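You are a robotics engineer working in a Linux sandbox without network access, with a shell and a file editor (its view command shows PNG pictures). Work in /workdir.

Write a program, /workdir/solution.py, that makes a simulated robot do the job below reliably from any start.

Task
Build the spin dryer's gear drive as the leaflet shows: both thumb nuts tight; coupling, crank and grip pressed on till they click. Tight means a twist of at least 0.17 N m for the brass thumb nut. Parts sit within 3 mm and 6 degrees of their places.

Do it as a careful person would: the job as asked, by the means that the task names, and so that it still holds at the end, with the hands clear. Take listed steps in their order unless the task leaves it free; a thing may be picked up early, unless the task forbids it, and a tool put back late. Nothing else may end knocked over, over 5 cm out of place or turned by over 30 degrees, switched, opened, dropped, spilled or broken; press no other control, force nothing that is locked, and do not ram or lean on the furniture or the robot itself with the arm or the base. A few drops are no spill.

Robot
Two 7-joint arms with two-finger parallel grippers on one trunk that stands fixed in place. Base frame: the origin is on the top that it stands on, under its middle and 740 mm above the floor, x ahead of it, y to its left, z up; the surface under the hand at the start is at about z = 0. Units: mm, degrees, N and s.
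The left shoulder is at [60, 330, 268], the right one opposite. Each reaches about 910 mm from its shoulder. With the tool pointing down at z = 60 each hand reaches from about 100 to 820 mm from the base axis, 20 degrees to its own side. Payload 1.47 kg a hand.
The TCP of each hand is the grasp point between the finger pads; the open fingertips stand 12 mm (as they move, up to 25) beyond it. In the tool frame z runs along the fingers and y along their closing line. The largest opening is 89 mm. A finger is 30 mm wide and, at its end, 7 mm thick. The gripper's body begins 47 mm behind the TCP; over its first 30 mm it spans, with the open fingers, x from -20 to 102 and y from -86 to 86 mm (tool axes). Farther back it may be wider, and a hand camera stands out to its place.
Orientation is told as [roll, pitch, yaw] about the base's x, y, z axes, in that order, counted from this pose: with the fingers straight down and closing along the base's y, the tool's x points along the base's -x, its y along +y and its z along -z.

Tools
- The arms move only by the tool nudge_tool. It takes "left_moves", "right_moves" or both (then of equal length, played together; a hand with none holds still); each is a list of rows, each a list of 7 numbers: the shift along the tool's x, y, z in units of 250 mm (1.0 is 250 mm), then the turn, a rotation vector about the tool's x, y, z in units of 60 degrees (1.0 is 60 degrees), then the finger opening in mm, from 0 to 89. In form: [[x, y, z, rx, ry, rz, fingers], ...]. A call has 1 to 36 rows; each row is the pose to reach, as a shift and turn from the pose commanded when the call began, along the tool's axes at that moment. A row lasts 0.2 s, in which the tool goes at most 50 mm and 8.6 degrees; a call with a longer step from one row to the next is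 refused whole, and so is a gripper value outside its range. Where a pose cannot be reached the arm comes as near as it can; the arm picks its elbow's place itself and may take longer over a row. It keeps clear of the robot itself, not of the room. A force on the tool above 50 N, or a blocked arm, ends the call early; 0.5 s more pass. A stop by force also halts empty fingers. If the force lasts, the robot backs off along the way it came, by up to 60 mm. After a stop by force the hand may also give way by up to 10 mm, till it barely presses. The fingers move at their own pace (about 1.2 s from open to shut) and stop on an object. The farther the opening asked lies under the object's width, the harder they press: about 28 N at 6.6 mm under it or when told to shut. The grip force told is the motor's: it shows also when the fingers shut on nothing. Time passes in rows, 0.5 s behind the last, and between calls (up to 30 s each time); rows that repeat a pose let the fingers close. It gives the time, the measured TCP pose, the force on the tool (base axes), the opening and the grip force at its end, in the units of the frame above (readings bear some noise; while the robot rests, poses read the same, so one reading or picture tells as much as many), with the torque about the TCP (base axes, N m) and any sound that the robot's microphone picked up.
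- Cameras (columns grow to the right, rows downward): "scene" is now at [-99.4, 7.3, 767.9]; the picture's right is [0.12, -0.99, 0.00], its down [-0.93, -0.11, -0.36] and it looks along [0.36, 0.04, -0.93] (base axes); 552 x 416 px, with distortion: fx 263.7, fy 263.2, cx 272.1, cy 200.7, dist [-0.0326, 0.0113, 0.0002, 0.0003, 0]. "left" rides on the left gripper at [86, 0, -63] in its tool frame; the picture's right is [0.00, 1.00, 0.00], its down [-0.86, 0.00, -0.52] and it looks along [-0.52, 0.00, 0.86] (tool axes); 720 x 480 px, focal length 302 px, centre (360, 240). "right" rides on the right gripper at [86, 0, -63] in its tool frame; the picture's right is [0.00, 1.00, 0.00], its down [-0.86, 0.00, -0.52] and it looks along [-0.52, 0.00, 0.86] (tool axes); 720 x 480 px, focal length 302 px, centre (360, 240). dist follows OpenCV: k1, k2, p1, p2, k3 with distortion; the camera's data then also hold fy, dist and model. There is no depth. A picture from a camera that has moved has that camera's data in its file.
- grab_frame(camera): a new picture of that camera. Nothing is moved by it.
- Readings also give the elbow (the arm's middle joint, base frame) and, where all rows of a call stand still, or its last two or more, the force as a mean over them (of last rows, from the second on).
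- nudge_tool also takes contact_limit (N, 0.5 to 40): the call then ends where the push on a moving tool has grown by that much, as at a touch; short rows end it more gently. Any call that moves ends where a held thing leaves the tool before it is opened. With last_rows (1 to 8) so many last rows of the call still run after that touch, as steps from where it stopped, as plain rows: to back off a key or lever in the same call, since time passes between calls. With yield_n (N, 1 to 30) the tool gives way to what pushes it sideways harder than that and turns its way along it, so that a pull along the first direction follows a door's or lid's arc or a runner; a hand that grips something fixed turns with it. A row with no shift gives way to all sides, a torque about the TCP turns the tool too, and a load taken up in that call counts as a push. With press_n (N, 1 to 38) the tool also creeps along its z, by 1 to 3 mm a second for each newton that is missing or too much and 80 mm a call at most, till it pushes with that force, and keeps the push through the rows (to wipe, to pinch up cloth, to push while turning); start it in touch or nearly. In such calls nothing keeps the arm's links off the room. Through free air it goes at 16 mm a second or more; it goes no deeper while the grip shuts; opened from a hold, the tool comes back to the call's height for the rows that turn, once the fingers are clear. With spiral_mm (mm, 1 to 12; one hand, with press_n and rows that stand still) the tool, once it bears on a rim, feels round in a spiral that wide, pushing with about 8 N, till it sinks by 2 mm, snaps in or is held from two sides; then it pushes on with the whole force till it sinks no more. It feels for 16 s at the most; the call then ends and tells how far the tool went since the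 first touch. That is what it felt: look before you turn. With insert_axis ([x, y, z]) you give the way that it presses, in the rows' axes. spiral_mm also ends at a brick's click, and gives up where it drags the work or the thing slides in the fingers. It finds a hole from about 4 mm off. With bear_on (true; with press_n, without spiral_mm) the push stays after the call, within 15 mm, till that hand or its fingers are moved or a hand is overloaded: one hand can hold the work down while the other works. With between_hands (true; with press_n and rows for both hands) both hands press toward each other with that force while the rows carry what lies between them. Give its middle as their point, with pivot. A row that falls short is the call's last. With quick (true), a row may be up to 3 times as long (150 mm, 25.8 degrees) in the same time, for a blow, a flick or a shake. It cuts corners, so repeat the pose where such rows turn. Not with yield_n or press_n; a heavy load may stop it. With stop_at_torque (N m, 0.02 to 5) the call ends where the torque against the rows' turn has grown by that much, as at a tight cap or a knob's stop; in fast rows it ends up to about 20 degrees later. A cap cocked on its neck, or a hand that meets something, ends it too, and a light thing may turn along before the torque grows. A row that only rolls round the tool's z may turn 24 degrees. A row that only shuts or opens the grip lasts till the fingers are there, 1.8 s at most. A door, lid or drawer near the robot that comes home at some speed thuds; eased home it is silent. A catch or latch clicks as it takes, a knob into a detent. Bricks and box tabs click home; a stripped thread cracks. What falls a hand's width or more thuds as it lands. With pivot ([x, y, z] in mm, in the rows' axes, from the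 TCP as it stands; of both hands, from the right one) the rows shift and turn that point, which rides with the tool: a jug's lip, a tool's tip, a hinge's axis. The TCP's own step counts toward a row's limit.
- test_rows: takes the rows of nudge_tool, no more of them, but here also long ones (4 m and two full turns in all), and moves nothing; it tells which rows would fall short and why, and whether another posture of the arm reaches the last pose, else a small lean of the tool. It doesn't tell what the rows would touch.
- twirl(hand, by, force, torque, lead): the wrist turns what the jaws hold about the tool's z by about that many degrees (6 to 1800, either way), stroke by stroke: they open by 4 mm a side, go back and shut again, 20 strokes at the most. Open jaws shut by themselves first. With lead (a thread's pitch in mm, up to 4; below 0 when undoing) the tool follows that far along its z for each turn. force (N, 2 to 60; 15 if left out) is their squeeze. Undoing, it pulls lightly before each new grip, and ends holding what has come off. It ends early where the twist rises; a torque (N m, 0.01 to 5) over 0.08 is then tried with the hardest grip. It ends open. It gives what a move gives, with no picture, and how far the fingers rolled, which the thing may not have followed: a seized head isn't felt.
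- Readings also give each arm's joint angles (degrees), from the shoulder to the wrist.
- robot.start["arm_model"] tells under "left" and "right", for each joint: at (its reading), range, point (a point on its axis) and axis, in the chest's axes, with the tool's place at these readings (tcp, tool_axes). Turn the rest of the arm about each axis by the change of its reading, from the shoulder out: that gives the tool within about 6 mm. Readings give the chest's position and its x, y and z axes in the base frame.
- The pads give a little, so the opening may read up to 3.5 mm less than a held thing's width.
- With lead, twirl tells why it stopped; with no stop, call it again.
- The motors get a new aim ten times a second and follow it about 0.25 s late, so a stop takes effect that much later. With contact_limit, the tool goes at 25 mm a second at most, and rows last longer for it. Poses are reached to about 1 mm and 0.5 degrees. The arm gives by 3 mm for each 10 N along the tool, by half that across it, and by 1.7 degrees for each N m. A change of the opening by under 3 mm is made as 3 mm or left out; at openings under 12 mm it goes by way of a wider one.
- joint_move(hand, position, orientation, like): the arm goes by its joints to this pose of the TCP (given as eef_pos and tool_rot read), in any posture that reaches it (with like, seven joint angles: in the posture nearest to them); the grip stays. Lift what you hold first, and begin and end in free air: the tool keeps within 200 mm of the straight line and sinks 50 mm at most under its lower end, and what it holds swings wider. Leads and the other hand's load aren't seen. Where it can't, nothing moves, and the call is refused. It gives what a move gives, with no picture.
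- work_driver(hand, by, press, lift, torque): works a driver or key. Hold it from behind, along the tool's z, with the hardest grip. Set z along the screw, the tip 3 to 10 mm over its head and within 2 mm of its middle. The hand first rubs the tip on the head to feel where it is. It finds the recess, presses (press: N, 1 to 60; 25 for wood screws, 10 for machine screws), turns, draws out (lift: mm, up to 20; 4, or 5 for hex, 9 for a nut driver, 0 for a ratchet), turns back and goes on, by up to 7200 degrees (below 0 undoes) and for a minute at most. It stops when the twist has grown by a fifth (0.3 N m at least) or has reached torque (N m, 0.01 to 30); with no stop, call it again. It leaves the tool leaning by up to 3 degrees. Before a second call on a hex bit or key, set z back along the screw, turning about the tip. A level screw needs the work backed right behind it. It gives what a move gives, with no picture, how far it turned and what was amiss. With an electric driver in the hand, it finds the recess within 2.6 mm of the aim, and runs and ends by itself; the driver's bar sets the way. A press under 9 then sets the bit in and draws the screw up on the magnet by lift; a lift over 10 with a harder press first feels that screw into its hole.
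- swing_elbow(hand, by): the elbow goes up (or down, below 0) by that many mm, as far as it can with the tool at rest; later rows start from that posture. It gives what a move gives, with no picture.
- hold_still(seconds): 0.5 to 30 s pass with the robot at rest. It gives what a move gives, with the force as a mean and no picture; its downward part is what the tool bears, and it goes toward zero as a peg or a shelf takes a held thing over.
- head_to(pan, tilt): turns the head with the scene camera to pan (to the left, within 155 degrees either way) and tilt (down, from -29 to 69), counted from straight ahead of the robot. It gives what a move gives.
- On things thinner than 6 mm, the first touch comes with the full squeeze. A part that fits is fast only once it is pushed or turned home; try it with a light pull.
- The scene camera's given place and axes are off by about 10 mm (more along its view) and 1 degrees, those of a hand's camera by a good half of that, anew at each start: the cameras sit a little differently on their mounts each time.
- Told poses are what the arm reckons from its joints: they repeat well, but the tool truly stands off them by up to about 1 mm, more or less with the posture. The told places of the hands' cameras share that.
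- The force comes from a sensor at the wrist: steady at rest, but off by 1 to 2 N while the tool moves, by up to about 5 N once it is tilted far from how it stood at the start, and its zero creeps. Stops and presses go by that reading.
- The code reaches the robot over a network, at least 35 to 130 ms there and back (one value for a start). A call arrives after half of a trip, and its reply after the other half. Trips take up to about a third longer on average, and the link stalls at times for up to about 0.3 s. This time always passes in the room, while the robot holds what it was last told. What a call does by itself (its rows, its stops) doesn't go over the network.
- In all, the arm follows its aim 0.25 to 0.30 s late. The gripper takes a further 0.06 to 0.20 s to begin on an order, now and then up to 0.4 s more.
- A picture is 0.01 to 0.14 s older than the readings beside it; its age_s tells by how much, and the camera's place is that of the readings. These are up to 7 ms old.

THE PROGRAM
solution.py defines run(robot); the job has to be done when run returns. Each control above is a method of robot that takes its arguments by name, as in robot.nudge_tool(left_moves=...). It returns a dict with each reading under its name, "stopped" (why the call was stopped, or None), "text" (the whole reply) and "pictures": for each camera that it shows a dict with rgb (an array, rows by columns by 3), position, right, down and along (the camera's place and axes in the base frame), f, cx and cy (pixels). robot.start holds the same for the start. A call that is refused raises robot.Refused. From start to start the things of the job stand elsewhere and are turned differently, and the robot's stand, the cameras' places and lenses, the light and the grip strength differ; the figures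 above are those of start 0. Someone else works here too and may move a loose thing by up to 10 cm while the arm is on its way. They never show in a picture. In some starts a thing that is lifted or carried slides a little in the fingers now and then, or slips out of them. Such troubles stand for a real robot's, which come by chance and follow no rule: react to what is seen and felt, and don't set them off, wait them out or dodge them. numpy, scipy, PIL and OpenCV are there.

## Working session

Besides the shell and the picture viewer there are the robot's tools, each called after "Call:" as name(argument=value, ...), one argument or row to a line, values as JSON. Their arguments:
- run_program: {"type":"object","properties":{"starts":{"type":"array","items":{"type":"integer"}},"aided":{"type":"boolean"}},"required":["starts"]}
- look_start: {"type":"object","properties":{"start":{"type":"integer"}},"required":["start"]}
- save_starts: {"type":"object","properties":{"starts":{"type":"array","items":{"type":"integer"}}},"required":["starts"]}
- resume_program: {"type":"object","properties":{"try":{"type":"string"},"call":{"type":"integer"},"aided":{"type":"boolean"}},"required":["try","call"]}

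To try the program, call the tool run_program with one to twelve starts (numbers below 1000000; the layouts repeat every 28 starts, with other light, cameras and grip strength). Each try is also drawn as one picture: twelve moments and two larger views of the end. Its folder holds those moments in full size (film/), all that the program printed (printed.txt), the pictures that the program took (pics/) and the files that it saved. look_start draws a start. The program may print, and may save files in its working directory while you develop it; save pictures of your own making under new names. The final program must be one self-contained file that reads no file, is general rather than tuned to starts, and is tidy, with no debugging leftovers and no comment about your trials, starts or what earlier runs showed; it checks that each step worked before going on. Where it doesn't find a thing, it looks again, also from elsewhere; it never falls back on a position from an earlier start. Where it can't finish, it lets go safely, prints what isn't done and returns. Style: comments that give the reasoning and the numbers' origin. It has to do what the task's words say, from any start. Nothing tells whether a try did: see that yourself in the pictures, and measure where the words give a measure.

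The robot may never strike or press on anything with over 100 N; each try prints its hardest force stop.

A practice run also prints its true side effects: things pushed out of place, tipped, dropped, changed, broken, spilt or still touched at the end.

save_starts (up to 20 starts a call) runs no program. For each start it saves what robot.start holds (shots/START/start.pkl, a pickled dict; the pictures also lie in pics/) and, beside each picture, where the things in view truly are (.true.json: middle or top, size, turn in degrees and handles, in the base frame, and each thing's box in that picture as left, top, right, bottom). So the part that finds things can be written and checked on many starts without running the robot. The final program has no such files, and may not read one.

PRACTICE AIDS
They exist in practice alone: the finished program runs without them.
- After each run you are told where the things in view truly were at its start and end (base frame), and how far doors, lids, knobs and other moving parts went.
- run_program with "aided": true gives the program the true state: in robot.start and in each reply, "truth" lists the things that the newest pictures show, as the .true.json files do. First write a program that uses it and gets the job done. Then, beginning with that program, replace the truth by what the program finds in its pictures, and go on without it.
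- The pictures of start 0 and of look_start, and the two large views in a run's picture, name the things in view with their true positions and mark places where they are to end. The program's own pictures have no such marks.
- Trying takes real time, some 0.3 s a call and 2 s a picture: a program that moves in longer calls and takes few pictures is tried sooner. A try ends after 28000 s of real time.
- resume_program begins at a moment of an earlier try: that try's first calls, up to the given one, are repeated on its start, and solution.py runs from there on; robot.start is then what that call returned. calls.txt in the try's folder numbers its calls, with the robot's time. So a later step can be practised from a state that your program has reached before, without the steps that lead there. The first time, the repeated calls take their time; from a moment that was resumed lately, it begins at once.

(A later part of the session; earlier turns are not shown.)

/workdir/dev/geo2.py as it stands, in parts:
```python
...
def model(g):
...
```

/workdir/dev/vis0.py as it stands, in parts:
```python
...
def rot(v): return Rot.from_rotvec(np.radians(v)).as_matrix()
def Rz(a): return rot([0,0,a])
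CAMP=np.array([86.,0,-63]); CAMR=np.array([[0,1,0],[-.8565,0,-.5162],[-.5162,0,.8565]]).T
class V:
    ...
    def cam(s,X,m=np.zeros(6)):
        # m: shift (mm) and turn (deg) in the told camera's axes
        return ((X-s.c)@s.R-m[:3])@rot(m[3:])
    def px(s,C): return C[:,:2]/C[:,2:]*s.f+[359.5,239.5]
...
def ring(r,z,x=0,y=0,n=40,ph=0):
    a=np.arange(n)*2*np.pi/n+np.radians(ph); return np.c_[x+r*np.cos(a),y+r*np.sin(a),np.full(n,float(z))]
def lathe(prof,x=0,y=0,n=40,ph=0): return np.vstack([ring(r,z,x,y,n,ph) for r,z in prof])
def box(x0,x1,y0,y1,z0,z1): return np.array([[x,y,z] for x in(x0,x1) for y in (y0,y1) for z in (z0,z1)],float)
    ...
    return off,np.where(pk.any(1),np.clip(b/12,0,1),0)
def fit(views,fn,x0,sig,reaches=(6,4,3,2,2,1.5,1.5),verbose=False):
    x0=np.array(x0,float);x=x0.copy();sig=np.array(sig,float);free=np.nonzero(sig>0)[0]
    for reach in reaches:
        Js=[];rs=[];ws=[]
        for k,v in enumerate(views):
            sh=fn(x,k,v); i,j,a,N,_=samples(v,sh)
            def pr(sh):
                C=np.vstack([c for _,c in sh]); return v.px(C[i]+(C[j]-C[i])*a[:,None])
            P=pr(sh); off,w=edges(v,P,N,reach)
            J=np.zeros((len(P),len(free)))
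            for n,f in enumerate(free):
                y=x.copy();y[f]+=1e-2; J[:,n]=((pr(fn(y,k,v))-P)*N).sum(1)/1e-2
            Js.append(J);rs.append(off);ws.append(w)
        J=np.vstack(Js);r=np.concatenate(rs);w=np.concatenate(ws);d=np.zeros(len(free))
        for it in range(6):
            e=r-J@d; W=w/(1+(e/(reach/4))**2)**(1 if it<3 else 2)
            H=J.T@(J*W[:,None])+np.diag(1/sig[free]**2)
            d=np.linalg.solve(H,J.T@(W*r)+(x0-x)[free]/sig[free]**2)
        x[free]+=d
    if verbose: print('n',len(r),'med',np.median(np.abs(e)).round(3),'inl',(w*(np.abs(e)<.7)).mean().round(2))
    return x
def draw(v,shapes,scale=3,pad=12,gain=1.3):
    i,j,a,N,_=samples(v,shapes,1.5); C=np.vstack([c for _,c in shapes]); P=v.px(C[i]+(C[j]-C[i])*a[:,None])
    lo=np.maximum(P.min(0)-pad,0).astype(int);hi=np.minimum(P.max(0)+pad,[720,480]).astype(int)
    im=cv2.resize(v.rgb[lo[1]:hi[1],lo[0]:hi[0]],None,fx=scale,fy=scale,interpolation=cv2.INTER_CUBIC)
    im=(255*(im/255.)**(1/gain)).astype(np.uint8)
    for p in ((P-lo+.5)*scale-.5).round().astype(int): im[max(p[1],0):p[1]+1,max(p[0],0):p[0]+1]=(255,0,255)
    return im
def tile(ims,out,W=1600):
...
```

```bash
cd /workdir && cat > dev/geo4.py <<'E'
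import sys,glob,os; sys.path.insert(0,'dev')
from vis0 import *
B=dict(L=103.5,W=38.9,T=10.,sx=69.6,sy=28.9,sr=3.55,sz=12.5,p0=-30,p1=6.3,p2=39.6,h0=39,h1=44,h2=35.5,pr=2.85,q=87.7,qr=7.9,qh=44,tr=2.95,th=62)
F=dict(tip=12.,bw=16,br=3,b0=2,b1=7,pw=15,pt=11,pr_=3,p_0=0,rw=8,rt=-3,r1=14,bk=-42)
def base(g):
    S=[('loop',np.array([[-g['L'],-g['W'],g['T']],[g['L'],-g['W'],g['T']],[g['L'],g['W'],g['T']],[-g['L'],g['W'],g['T']]]))]
    for a in(-1,1):
        for b in(-1,1): S.append(('solid',lathe([(g['sr'],g['T']),(g['sr'],g['sz']),(g['sr']*.6,g['sz']+.8)],a*g['sx'],b*g['sy'],24)))
    for k in '012': S.append(('solid',lathe([(g['pr'],g['T']+2),(g['pr'],g['h'+k]-1),(g['pr']-1,g['h'+k])],g['p'+k],0,24)))
    for s in(-1,1):
        S.append(('loop',ring(g['qr'],g['qh'],s*g['q'])))
        S.append(('solid',lathe([(g['qr'],g['T']),(g['qr'],g['qh'])],s*g['q'])))
        S.append(('free',lathe([(g['tr'],g['qh']),(g['tr'],g['th']-1),(g['tr']-1,g['th'])],s*g['q'],0,24)))
    return S
def ext(w): return np.sqrt(55**2-(35.465-(88.8-w)/2)**2)-42.04
def slab(hw,r,y0,y1,z0,z1):
    a=np.radians([0,30,60,90]); c=np.c_[hw-r+r*np.cos(a),z1-r+r*np.sin(a)]; c=np.vstack([c,[hw,z0]]); c=np.vstack([c,c*[-1,1]])
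    return np.array([[x,y,z] for x,z in c for y in(y0,y1)])
def fingers(g,w):
    S=[]
    for s in(1,-1):
        for X in(slab(g['bw'],g['br'],g['b0'],g['b1'],g['bk'],g['tip']),slab(g['pw'],g['pr_'],g['p_0'],g['b0'],g['bk'],g['pt']),box(-g['rw'],g['rw'],g['b0'],g['r1'],g['bk'],g['rt'])):
            S.append(('solid',(X+[0,w/2,ext(w)])*[1,s,1]))
        S.append(('mask',(box(-18,18,-3,34,-65,-27)+[0,w/2,ext(w)])*[1,s,1]))
    return S
def tool2cam(X,m): return ((X-CAMP)@CAMR-m[:3])@rot(m[3:])
def findbase(v):
    xs=np.arange(100,450,1.5);ys=np.arange(-200,200,1.5)
    X=np.stack(np.broadcast_arrays(xs[None,:],ys[:,None],10.),-1); P=v.px(v.cam(X.reshape(-1,3))).reshape(*X.shape[:2],2).astype('f4')
    im=cv2.remap(v.img,P[...,0],P[...,1],1)+5; b=np.log(im[...,2]/im[...,0]); b=np.clip(b-np.median(b),0,.5)
    u=np.mgrid[-80:81,-80:81][::-1]*1.5; best=(-9,)
    for yaw in range(-150,-20,2):
        c,s=np.cos(np.radians(yaw)),np.sin(np.radians(yaw)); d=np.maximum(abs(c*u[0]+s*u[1])-103,abs(-s*u[0]+c*u[1])-39)
        k=((d<0)&(d>-10))*1.-((d>0)&(d<10)); r=cv2.filter2D(b,-1,k); i,j=np.unravel_index(r.argmax(),r.shape)
        if r.max()>best[0]: best=(r.max(),xs[j],ys[i],yaw)
    return np.array(best[1:])
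if __name__=='__main__':
    D={}
    for s in(3,10,6,22):
        for h in('left','right'):
            vs=[V(f'runs/008_start{s}/{h}{k}.pkl') for k in range(12) if os.path.exists(f'runs/008_start{s}/{h}{k}.pkl')]
            for v in vs: v.w=v.d['last'][h+'_grip_width']
            p=findbase(vs[3])
            def fn(x,k,v): return [(kd,v.cam(X@Rz(x[8]).T+[x[6],x[7],x[9]],x[:6])) for kd,X in base(B)]+[('mask',tool2cam(X,x[:6])) for kd,X in fingers(F,v.w)]
            ff=lambda x,k,v:[(kd,tool2cam(X,x)) for kd,X in fingers(F,v.w)]
            m=fit(vs[:4],ff,np.zeros(6),[5,5,5,.1,.1,.1],reaches=(25,20,15,10,6,4))
            x=fit(vs[:4],fn,np.r_[m,findbase(vs[0])*0+p,0],[2,2,2,.5,.5,.5,10,10,3,.01],reaches=(14,12,10,8,6,4,3))
            x=fit(vs,fn,x,[5,5,5,1,1,1,10,10,3,2],reaches=(6,4,3,2,1.5),verbose=True)
            print(s,h,m[:3],x); D[s,h]=x
    pickle.dump(D,open('dev/cal0.pkl','wb'))
    tile([draw(vs[k],ff(x[:6],k,vs[k]),3) for k in (0,2,6)],'dev/v.png')
E
time python3 dev/geo4.py
```

```text
n 9733 med 0.796 inl 0.23
3 left [-5.12 -1.1   5.63] [ -2.07  -4.73   9.87  -2.03  -0.74  -3.35 240.64  47.63 -79.37  -2.37]
n 10317 med 0.473 inl 0.62
3 right [0.18 0.08 2.06] [ -0.21   0.53   2.78   0.63  -0.1    0.32 234.7   47.91 -81.8   -0.07]
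n 9967 med 0.502 inl 0.55
10 left [-3.04  0.66 -2.29] [ -2.82   0.66   0.19  -0.47   0.16   0.05 229.85 -12.93 -97.74  -0.27]
n 10085 med 0.423 inl 0.66
10 right [-1.29  0.56 -1.08] [ -2.06  -0.2   -0.22  -0.3   -0.03   0.31 229.71 -12.62 -97.89   0.13]
n 9783 med 0.386 inl 0.7
6 left [-3.64  2.53 -6.26] [ -2.41   3.06  -4.7   -0.19  -0.12   0.04 291.61 -60.68 -76.41   0.39]
n 10011 med 0.396 inl 0.72
6 right [8.09 0.56 1.71] [  7.16  -0.5    2.23  -0.27  -0.2   -0.81 291.16 -59.99 -76.23   0.78]
n 9705 med 0.421 inl 0.68
22 left [ 1.58 -2.77 -4.67] [  2.52  -1.74  -2.85   0.32  -0.57  -0.32 236.52 -14.26 -51.1   -0.42]
n 10003 med 0.402 inl 0.68
22 right [ 0.29  2.96 -1.49] [  0.21   2.79  -1.01   0.29  -0.36  -0.16 237.22 -14.27 -51.16  -0.24]
real	0m23.682s
user	0m25.015s
sys	0m0.236s
```

View /workdir/dev/v.png

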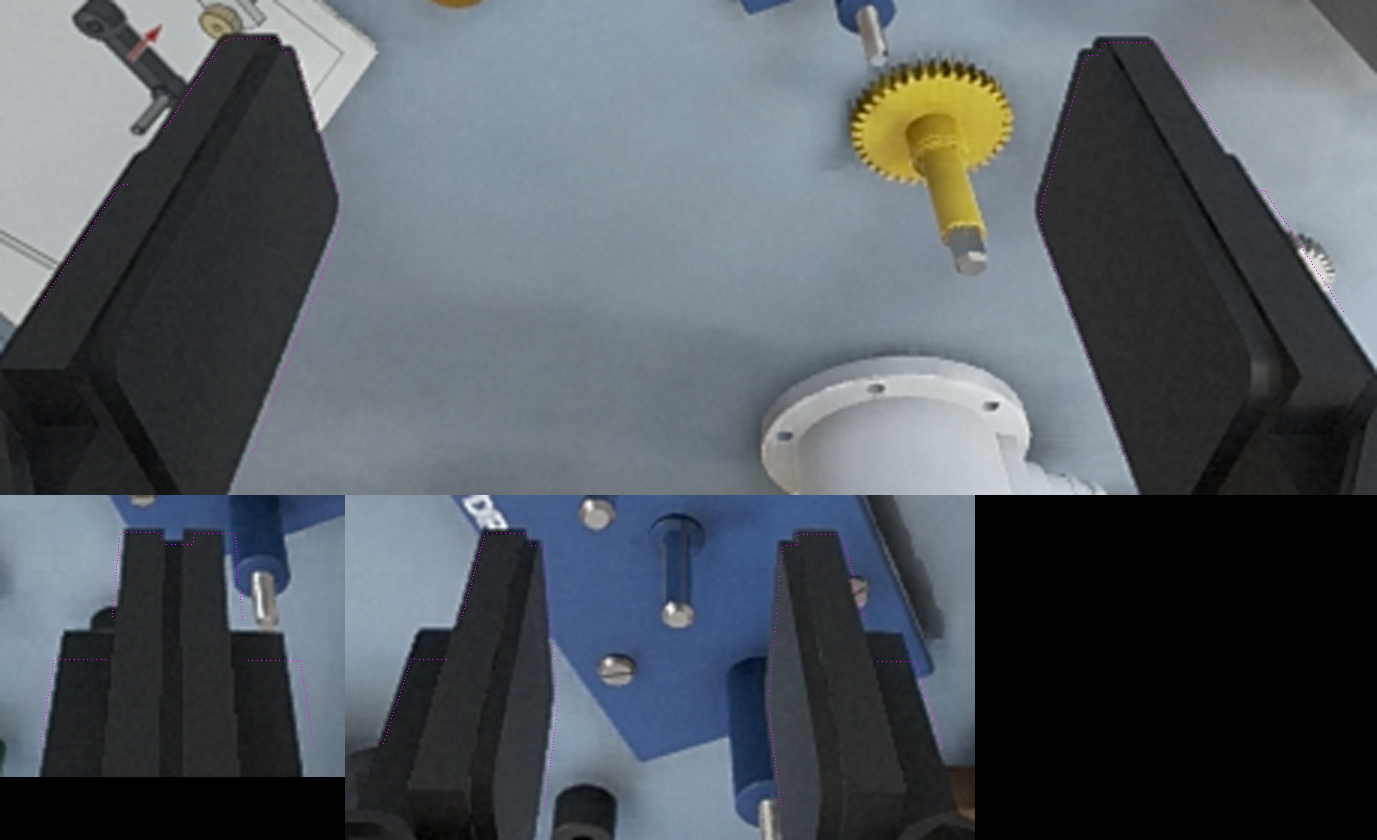

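```bash
cd /workdir && python3 - <<'E'
s=open('dev/vis0.py').read()
s=s.replace("verbose=False):\n    x0=np","verbose=False,active=None):\n    x0=np").replace("                y=x.copy();y[f]+=1e-2;","                if active and f not in active(k): continue\n                y=x.copy();y[f]+=1e-2;")
s=s.replace("J=np.vstack(Js);r=","J=np.vstack(Js).astype(np.float32 if active else float);del Js;r=").replace("H=J.T@(J*W[:,None])+","H=J.T@(J*W[:,None].astype(J.dtype))+")
open('dev/vis0.py','w').write(s)
E
cat > dev/geo5.py <<'E'
import sys,glob,os; sys.path.insert(0,'dev')
from geo4 import *
import geo4
D=pickle.load(open('dev/cal0.pkl','rb'))
F.update(rt=1.5,r1=13,b0=1.7,b1=6.6,pw=14.5)
keys=list(D); VS=[]; 
for n,(s,h) in enumerate(keys):
    vs=[V(f'runs/008_start{s}/{h}{k}.pkl') for k in range(12) if os.path.exists(f'runs/008_start{s}/{h}{k}.pkl')]
    for k,v in enumerate(vs): v.w=v.d['last'][h+'_grip_width']; v.n=n; v.g=k//4 if k<8 else k-6
    if (s,h)==(3,'left'):
        def fn(x,k,v): return [(kd,v.cam(X@Rz(x[8]).T+[x[6],x[7],x[9]],x[:6])) for kd,X in base(B)]+[('mask',tool2cam(X,x[:6])) for kd,X in fingers(F,v.w)]
        D[s,h]=fit(vs,fn,np.r_[-4.5,-1.1,6.5,0,0,0,D[3,'right'][6:]],[2,2,2,.5,.5,.5,.3,.3,.1,.3],reaches=(10,8,6,4,3,2),verbose=True)
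    VS+=vs
KB=list(B);KF=list(F);nb=len(KB);ns=nb+len(KF);per=10+18
def fn(x,k,v):
    g=dict(zip(KB,x));f=dict(zip(KF,x[nb:]));y=x[ns+per*v.n:][:per];o=y[10+3*v.g:][:3]
    fs=[(kd,tool2cam(X,y[:6])) for kd,X in fingers(f,v.w)]
    return [(kd,v.cam(X@Rz(y[8]).T+y[[6,7,9]]+o,y[:6])) for kd,X in base(g)]+([('mask',X) for kd,X in fs] if v.w<5 else fs)
x0=np.r_[list(B.values()),list(F.values()),np.concatenate([np.r_[D[k][:9],0,np.zeros(18)] for k in keys])]
sig=np.r_[np.full(ns,1.),np.tile(np.r_[3,3,3,.5,.5,.5,3,3,1,.03,np.full(18,.02)],len(keys))]
sig[KB.index('T')]=0.01; sig[nb+KF.index('bk')]=0
act=lambda k:set(range(ns))|set(range(ns+per*VS[k].n,ns+per*VS[k].n+10))|set(range(ns+per*VS[k].n+10+3*VS[k].g,ns+per*VS[k].n+13+3*VS[k].g))
x=fit(VS,fn,x0,sig,reaches=(4,3,2,1.5,1.5),verbose=True,active=act)
B2={k:round(float(v),2) for k,v in zip(KB,x)};F2={k:round(float(v),2) for k,v in zip(KF,x[nb:])};print(B2,F2)
for n,k in enumerate(keys):
    y=x[ns+per*n:][:per]; vs=[v for v in VS if v.n==n]
    print(k,y[:10],np.abs(y[10:]).max().round(2))
    ff=lambda x,k,v:[(kd,tool2cam(X,x)) for kd,X in fingers(F2,v.w)]
    for name,sub in(('open',[v for v in vs if v.w>88]),('mix',[v for v in vs if 5<v.w][:7])):
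        m=fit(sub,ff,y[:6],[5,5,5,1,1,1],reaches=(3,2,1.5,1.5)); print('    fingers',name,m-y[:6])
    def fb(x,k,v): return [(kd,v.cam(X@Rz(x[8]).T+[x[6],x[7],x[9]],x[:6])) for kd,X in base(B2)]+[('mask',tool2cam(X,x[:6])) for kd,X in fingers(F2,v.w)]
    for name,sub in(('spin170',vs[:4]),('spin100',vs[4:8]),('all',vs)):
        m=fit(sub,fb,y[:10],[5,5,5,1,1,1,5,5,1,.01],reaches=(3,2,1.5,1.5)); print('    base',name,m-y[:10])
pickle.dump((x,B2,F2),open('dev/cal1.pkl','wb'))
E
time python3 dev/geo5.py
```

```text
n 9851 med 0.489 inl 0.62
n 106761 med 0.376 inl 0.68
{'L': 104.3, 'W': 39.26, 'T': 10.0, 'sx': 70.01, 'sy': 29.1, 'sr': 3.63, 'sz': 12.41, 'p0': -29.93, 'p1': 6.56, 'p2': 39.89, 'h0': 40.01, 'h1': 44.36, 'h2': 35.88, 'pr': 2.82, 'q': 87.97, 'qr': 7.89, 'qh': 44.6, 'tr': 2.72, 'th': 63.06} {'tip': 12.56, 'bw': 15.93, 'br': 3.91, 'b0': 2.08, 'b1': 6.93, 'pw': 14.61, 'pt': 11.23, 'pr_': 2.69, 'p_0': 0.08, 'rw': 7.82, 'rt': 1.0, 'r1': 13.91, 'bk': -42.0}
(3, 'left') [ -6.57  -0.23  10.79  -0.6   -0.23  -0.43 235.07  47.23 -81.59   0.06] 0.02
    fingers open [ 0.21  0.5  -0.45  0.27 -0.14 -0.02]
    fingers mix [ 0.3   0.56 -0.35  0.32 -0.18 -0.02]
    base spin170 [ 0.95 -0.02  0.98  0.05 -0.18 -0.09 -0.3  -0.17  0.02  0.  ]
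    base spin100 [ 0.56  0.68  0.93  0.18 -0.11 -0.07  0.02 -0.   -0.01  0.  ]
    base all [ 0.34  0.7   0.91  0.19 -0.03 -0.23 -0.05  0.03  0.17 -0.  ]
(3, 'right') [  0.96   1.28   1.74   0.8   -0.36   0.25 234.72  47.79 -81.77   0.01] 0.02
    fingers open [-0.44 -0.2   0.09 -0.13  0.21 -0.04]
    fingers mix [-0.45 -0.32  0.15 -0.19  0.2  -0.04]
    base spin170 [-0.1  -2.34 -0.31 -0.56  0.02  0.06 -0.21  0.2  -0.07  0.  ]
    base spin100 [-0.46 -1.39 -0.05 -0.46  0.07  0.09  0.08  0.13 -0.06  0.  ]
    base all [-1.16 -0.79 -0.02 -0.23  0.31 -0.14  0.01  0.16  0.23 -0.  ]
(10, 'left') [ -3.79  -0.41  -1.41  -0.79   0.39  -0.01 229.85 -12.99 -97.6   -0.03] 0.01
    fingers open [ 0.35  1.01 -0.51  0.63 -0.16  0.04]
    fingers mix [ 0.51  0.96 -0.58  0.6  -0.24  0.05]
    base spin170 [ 1.03  0.23 -0.25  0.09 -0.23 -0.13 -0.1  -0.02  0.03 -0.  ]
    base spin100 [ 0.6   0.5   0.42  0.02 -0.15 -0.09  0.05  0.31  0.03 -0.  ]
    base all [ 0.94  1.57 -0.07  0.41 -0.23 -0.02 -0.09  0.03 -0.05 -0.  ]
(10, 'right') [ -0.44   0.56  -0.92  -0.12  -0.41   0.3  229.64 -12.7  -97.93  -0.01] 0.01
    fingers open [-0.29 -0.27  0.18 -0.16  0.15 -0.01]
    fingers mix [-0.27  0.01 -0.    0.01  0.13 -0.01]
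    base spin170 [-1.55 -2.02 -0.42 -0.49  0.34  0.2   0.03  0.03 -0.14  0.  ]
    base spin100 [-0.78 -1.12 -0.38 -0.35  0.15  0.08 -0.01  0.14 -0.07  0.  ]
    base all [-1.42 -0.78 -0.31 -0.21  0.34  0.12  0.02  0.09 -0.06 -0.  ]
(6, 'left') [ -3.94   1.75  -5.73  -0.5    0.2    0.16 291.56 -60.57 -76.48   0.  ] 0.01
    fingers open [ 0.35  0.64 -0.25  0.36 -0.16  0.02]
    fingers mix [ 0.39  0.75 -0.35  0.43 -0.18  0.03]
    base spin170 [ 0.57 -0.14  0.19 -0.01 -0.13 -0.03 -0.06 -0.18 -0.01 -0.  ]
    base spin100 [ 0.74  0.91  0.22  0.15 -0.08  0.01  0.   -0.22 -0.04 -0.  ]
    base all [ 1.73  1.26  0.12  0.3  -0.38 -0.13 -0.02 -0.11  0.06  0.  ]
(6, 'right') [  8.89   0.59   1.92   0.04  -0.68  -0.43 291.08 -59.94 -76.7    0.01] 0.03
    fingers open [-0.48 -0.66  0.23 -0.42  0.24 -0.  ]
    fingers mix [-0.43 -0.4   0.09 -0.26  0.22  0.01]
    base spin170 [-0.44 -1.37 -0.02 -0.34  0.1   0.02 -0.14 -0.03 -0.03  0.  ]
    base spin100 [-0.92 -1.71  0.06 -0.51  0.19  0.11  0.19  0.24 -0.12  0.  ]
    base all [-1.39 -1.17 -0.11 -0.3   0.37 -0.21  0.09 -0.01  0.24 -0.  ]
(22, 'left') [  2.    -2.77  -4.53  -0.01  -0.43  -0.39 236.46 -14.31 -51.    -0.03] 0.01
    fingers open [ 0.57  0.8  -0.32  0.47 -0.26  0.04]
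    fingers mix [ 0.48  0.8  -0.25  0.47 -0.21  0.03]
    base spin170 [ 0.3   0.79 -0.01  0.2  -0.05  0.01  0.03  0.08 -0.07 -0.  ]
    base spin100 [ 0.85  1.14  0.07  0.21 -0.22 -0.11  0.19  0.05  0.   -0.  ]
    base all [ 0.46  1.5   0.01  0.36 -0.12  0.14  0.05  0.13 -0.19 -0.  ]
(22, 'right') [  1.17   3.88  -1.67   0.53  -0.6   -0.22 237.09 -14.25 -51.11  -0.04] 0.01
    fingers open [-0.3  -0.45  0.34 -0.23  0.18  0.04]
    fingers mix [-0.38 -0.26  0.07 -0.13  0.21  0.03]
    base spin170 [-1.63 -1.93 -0.35 -0.53  0.37  0.18 -0.11 -0.09 -0.14  0.  ]
    base spin100 [-1.35 -0.83 -0.76 -0.25  0.35  0.12  0.13 -0.07 -0.1   0.  ]
    base all [-1.82 -1.04 -0.6  -0.3   0.51 -0.25  0.03 -0.16  0.33 -0.  ]
real	0m50.298s
user	0m53.226s
sys	0m2.538s
```

```bash
cd /workdir && cat > dev/geo6.py <<'E'
import sys; sys.path.insert(0,'dev')
from geo4 import *
_,B2,F2=pickle.load(open('dev/cal1.pkl','rb'))
r='runs/005_start4/'
def mount(files):
    vs=[V(r+f+'.pkl') for f in files]
    return fit(vs,lambda x,k,v:[(kd,tool2cam(X,x)) for kd,X in fingers(F2,88.8)],np.zeros(6),[5,5,5,.5,.5,.5],reaches=(30,25,20,15,10,6,4,3,2,1.5),verbose=True)
mL=mount(['cou0','spa0','yel0']);mR=mount(['cra0','gri0','nut0']);print(mL,mR)
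def measure(name,files,G,model,pose,m,R=lambda g:np.eye(3),fixed=(),scale=4,show=None):
    vs=[V(r+f+'.pkl') for f in files]; K=list(G)
    def fn(x,k,v):
        g=dict(zip(K,x[3:])); o=x[3+len(K)+3*k:][:3]
        return [(kd,v.cam(X@(Rz(x[2])@R(g)).T+[x[0],x[1],g.get('H',0)]+o,m)) for kd,X in model(g)]
    x0=np.r_[pose,list(G.values()),np.zeros(3*len(vs))]
    sig=np.r_[3,3,5,np.zeros(len(K)),np.full(3*len(vs),.05)]
    x=fit(vs,fn,x0,sig,reaches=(8,6,4,3,2)); sig[3:3+len(K)]=[0 if k in fixed else 1 for k in K]
    x=fit(vs,fn,x,sig,reaches=(4,3,3,2,2,1.5,1.5),verbose=True)
    print(name,x[:3],{k:round(float(v),2) for k,v in zip(K,x[3:])})
    return [draw(vs[k],fn(x,k,vs[k]),scale,gain=1.7) for k in (show or range(len(vs)))]
def crank(g):
    return [('solid',lathe([(g['r0'],0),(g['r0'],g['h0'])])),('solid',lathe([(g['r1'],0),(g['r1'],g['h1'])],g['d'])),('solid',box(5,g['d'],-g['w'],g['w'],g['a0'],g['a1'])),
       ('solid',lathe([(g['rp'],g['h1']),(g['rp'],g['hp']-1),(g['rp']-1,g['hp'])],g['d']))]
Rc=lambda g:rot([0,g['t'],0])@rot([-90,0,0])
a=measure('crank',[f'cra{k}' for k in range(5)],dict(r0=12.5,h0=12,r1=9,h1=12,d=60,w=7,a0=2,a1=11,rp=4,hp=38,H=12.5,t=3.3),crank,[232,238,187],mR,R=Rc,scale=3,show=(0,2,3))
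def grip(g): return [('solid',lathe([(g['r'],0),(g['r'],g['z1']),(g['r2'],g['z2'])]))]
b=measure('grip',['gri0','gri1','gri2'],dict(r=11,z1=35,r2=8,z2=38,H=11),grip,[88.5,-93,175],mR,R=lambda g:rot([-90,0,0]))
def nut(g): return [('solid',lathe([(g['r'],0),(g['r'],g['h'])])),('loop',ring(g['r'],g['h'])),('loop',ring(g['rh'],g['h']))]
c=measure('nut',['nut0','nut1'],dict(r=12.2,h=13,rh=3),nut,[238,120,0],mR)
d=measure('spacer',['spa0','spa1'],dict(r=9,h=13,rh=3.7),nut,[290,500,0],mL)
def cou(g):
    S=[('solid',lathe([(g['r'],0),(g['r'],g['h'])]))]
    for k in range(3):
        S.append(('loop',np.array([[g['i'],-g['w'],16],[g['o'],-g['w'],16],[g['o'],g['w'],16],[g['i'],g['w'],16]])@Rz(120*k+g['ph']).T))
    return S
e=measure('coupling',['cou0','cou1'],dict(r=11,h=11,i=5,o=10,w=2,ph=0),cou,[389,166,68],mL,scale=6)
tile(a+b+c+d+e,'dev/v.png')
vs=[V(f'runs/007_start3/{n}.pkl') for n in('post0','post1')]; m=np.array([.96,1.28,1.74,.8,-.36,.25])
def tri(a,b):
    A=[];y=[]
    for v,p in zip(vs,(a,b)):
        c=v.c+v.R@m[:3]; d=v.R@rot(m[3:])@np.r_[(np.array([719-p[0],479-p[1]])-[359.5,239.5])/v.f,1]; d/=np.linalg.norm(d); P=np.eye(3)-np.outer(d,d);A.append(P);y.append(P@c)
    return np.linalg.lstsq(np.vstack(A),np.concatenate(y),rcond=None)[0]
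print('plate front',tri((437,256),(333,320)),'back',tri((371,233),(209,312)),'rod foot',tri((404,240),(275,311)),'grey top',tri((405,280),(282,358)))
v=vs[1]
for p in((232,150),(222,150),(244,150),(245,375),(319,378)): 
    c=v.c; d=v.R@rot(m[3:])@np.r_[(np.array([719-p[0],479-p[1]])-[359.5,239.5])/v.f,1]; print(p,c-d*c[1]/d[1])
E
python3 dev/geo6.py
```

```text
n 978 med 0.056 inl 0.98
n 885 med 0.12 inl 0.96
[ 6.5   0.23 -0.67 -0.07  0.47  0.09] [ 4.86 -1.66 -7.68  0.17 -0.16 -0.49]
n 1190 med 0.446 inl 0.51
crank [232.93 240.2  186.25] {'r0': 11.78, 'h0': 12.21, 'r1': 8.81, 'h1': 12.09, 'd': 60.97, 'w': 5.71, 'a0': 0.42, 'a1': 10.26, 'rp': 3.93, 'hp': 37.14, 'H': 11.76, 't': 2.99}
n 349 med 0.321 inl 0.64
grip [ 88.63 -93.39 175.01] {'r': 10.66, 'z1': 34.52, 'r2': 7.72, 'z2': 37.55, 'H': 11.48}
n 373 med 0.26 inl 0.83
nut [238.3  120.36   0.39] {'r': 12.45, 'h': 11.78, 'rh': 2.9}
n 303 med 0.162 inl 0.89
spacer [288.98 499.12  -0.79] {'r': 9.01, 'h': 12.38, 'rh': 3.04}
n 194 med 0.41 inl 0.69
coupling [387.55 165.23  68.44] {'r': 10.71, 'h': 11.22, 'i': 5.21, 'o': 10.42, 'w': 2.16, 'ph': -0.01}
plate front [ 73.56  14.55 101.92] back [-109.27  -12.94   98.46] rod foot [-10.39   6.15 106.24] grey top [-3.6   6.97 36.32]
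(232, 150) [-57.49   0.   322.89]
(222, 150) [-73.81   0.   323.58]
(244, 150) [-38.47   0.   322.07]
(245, 375) [-64.38   0.    -0.2 ]
(319, 378) [59.09 -0.   22.89]
```

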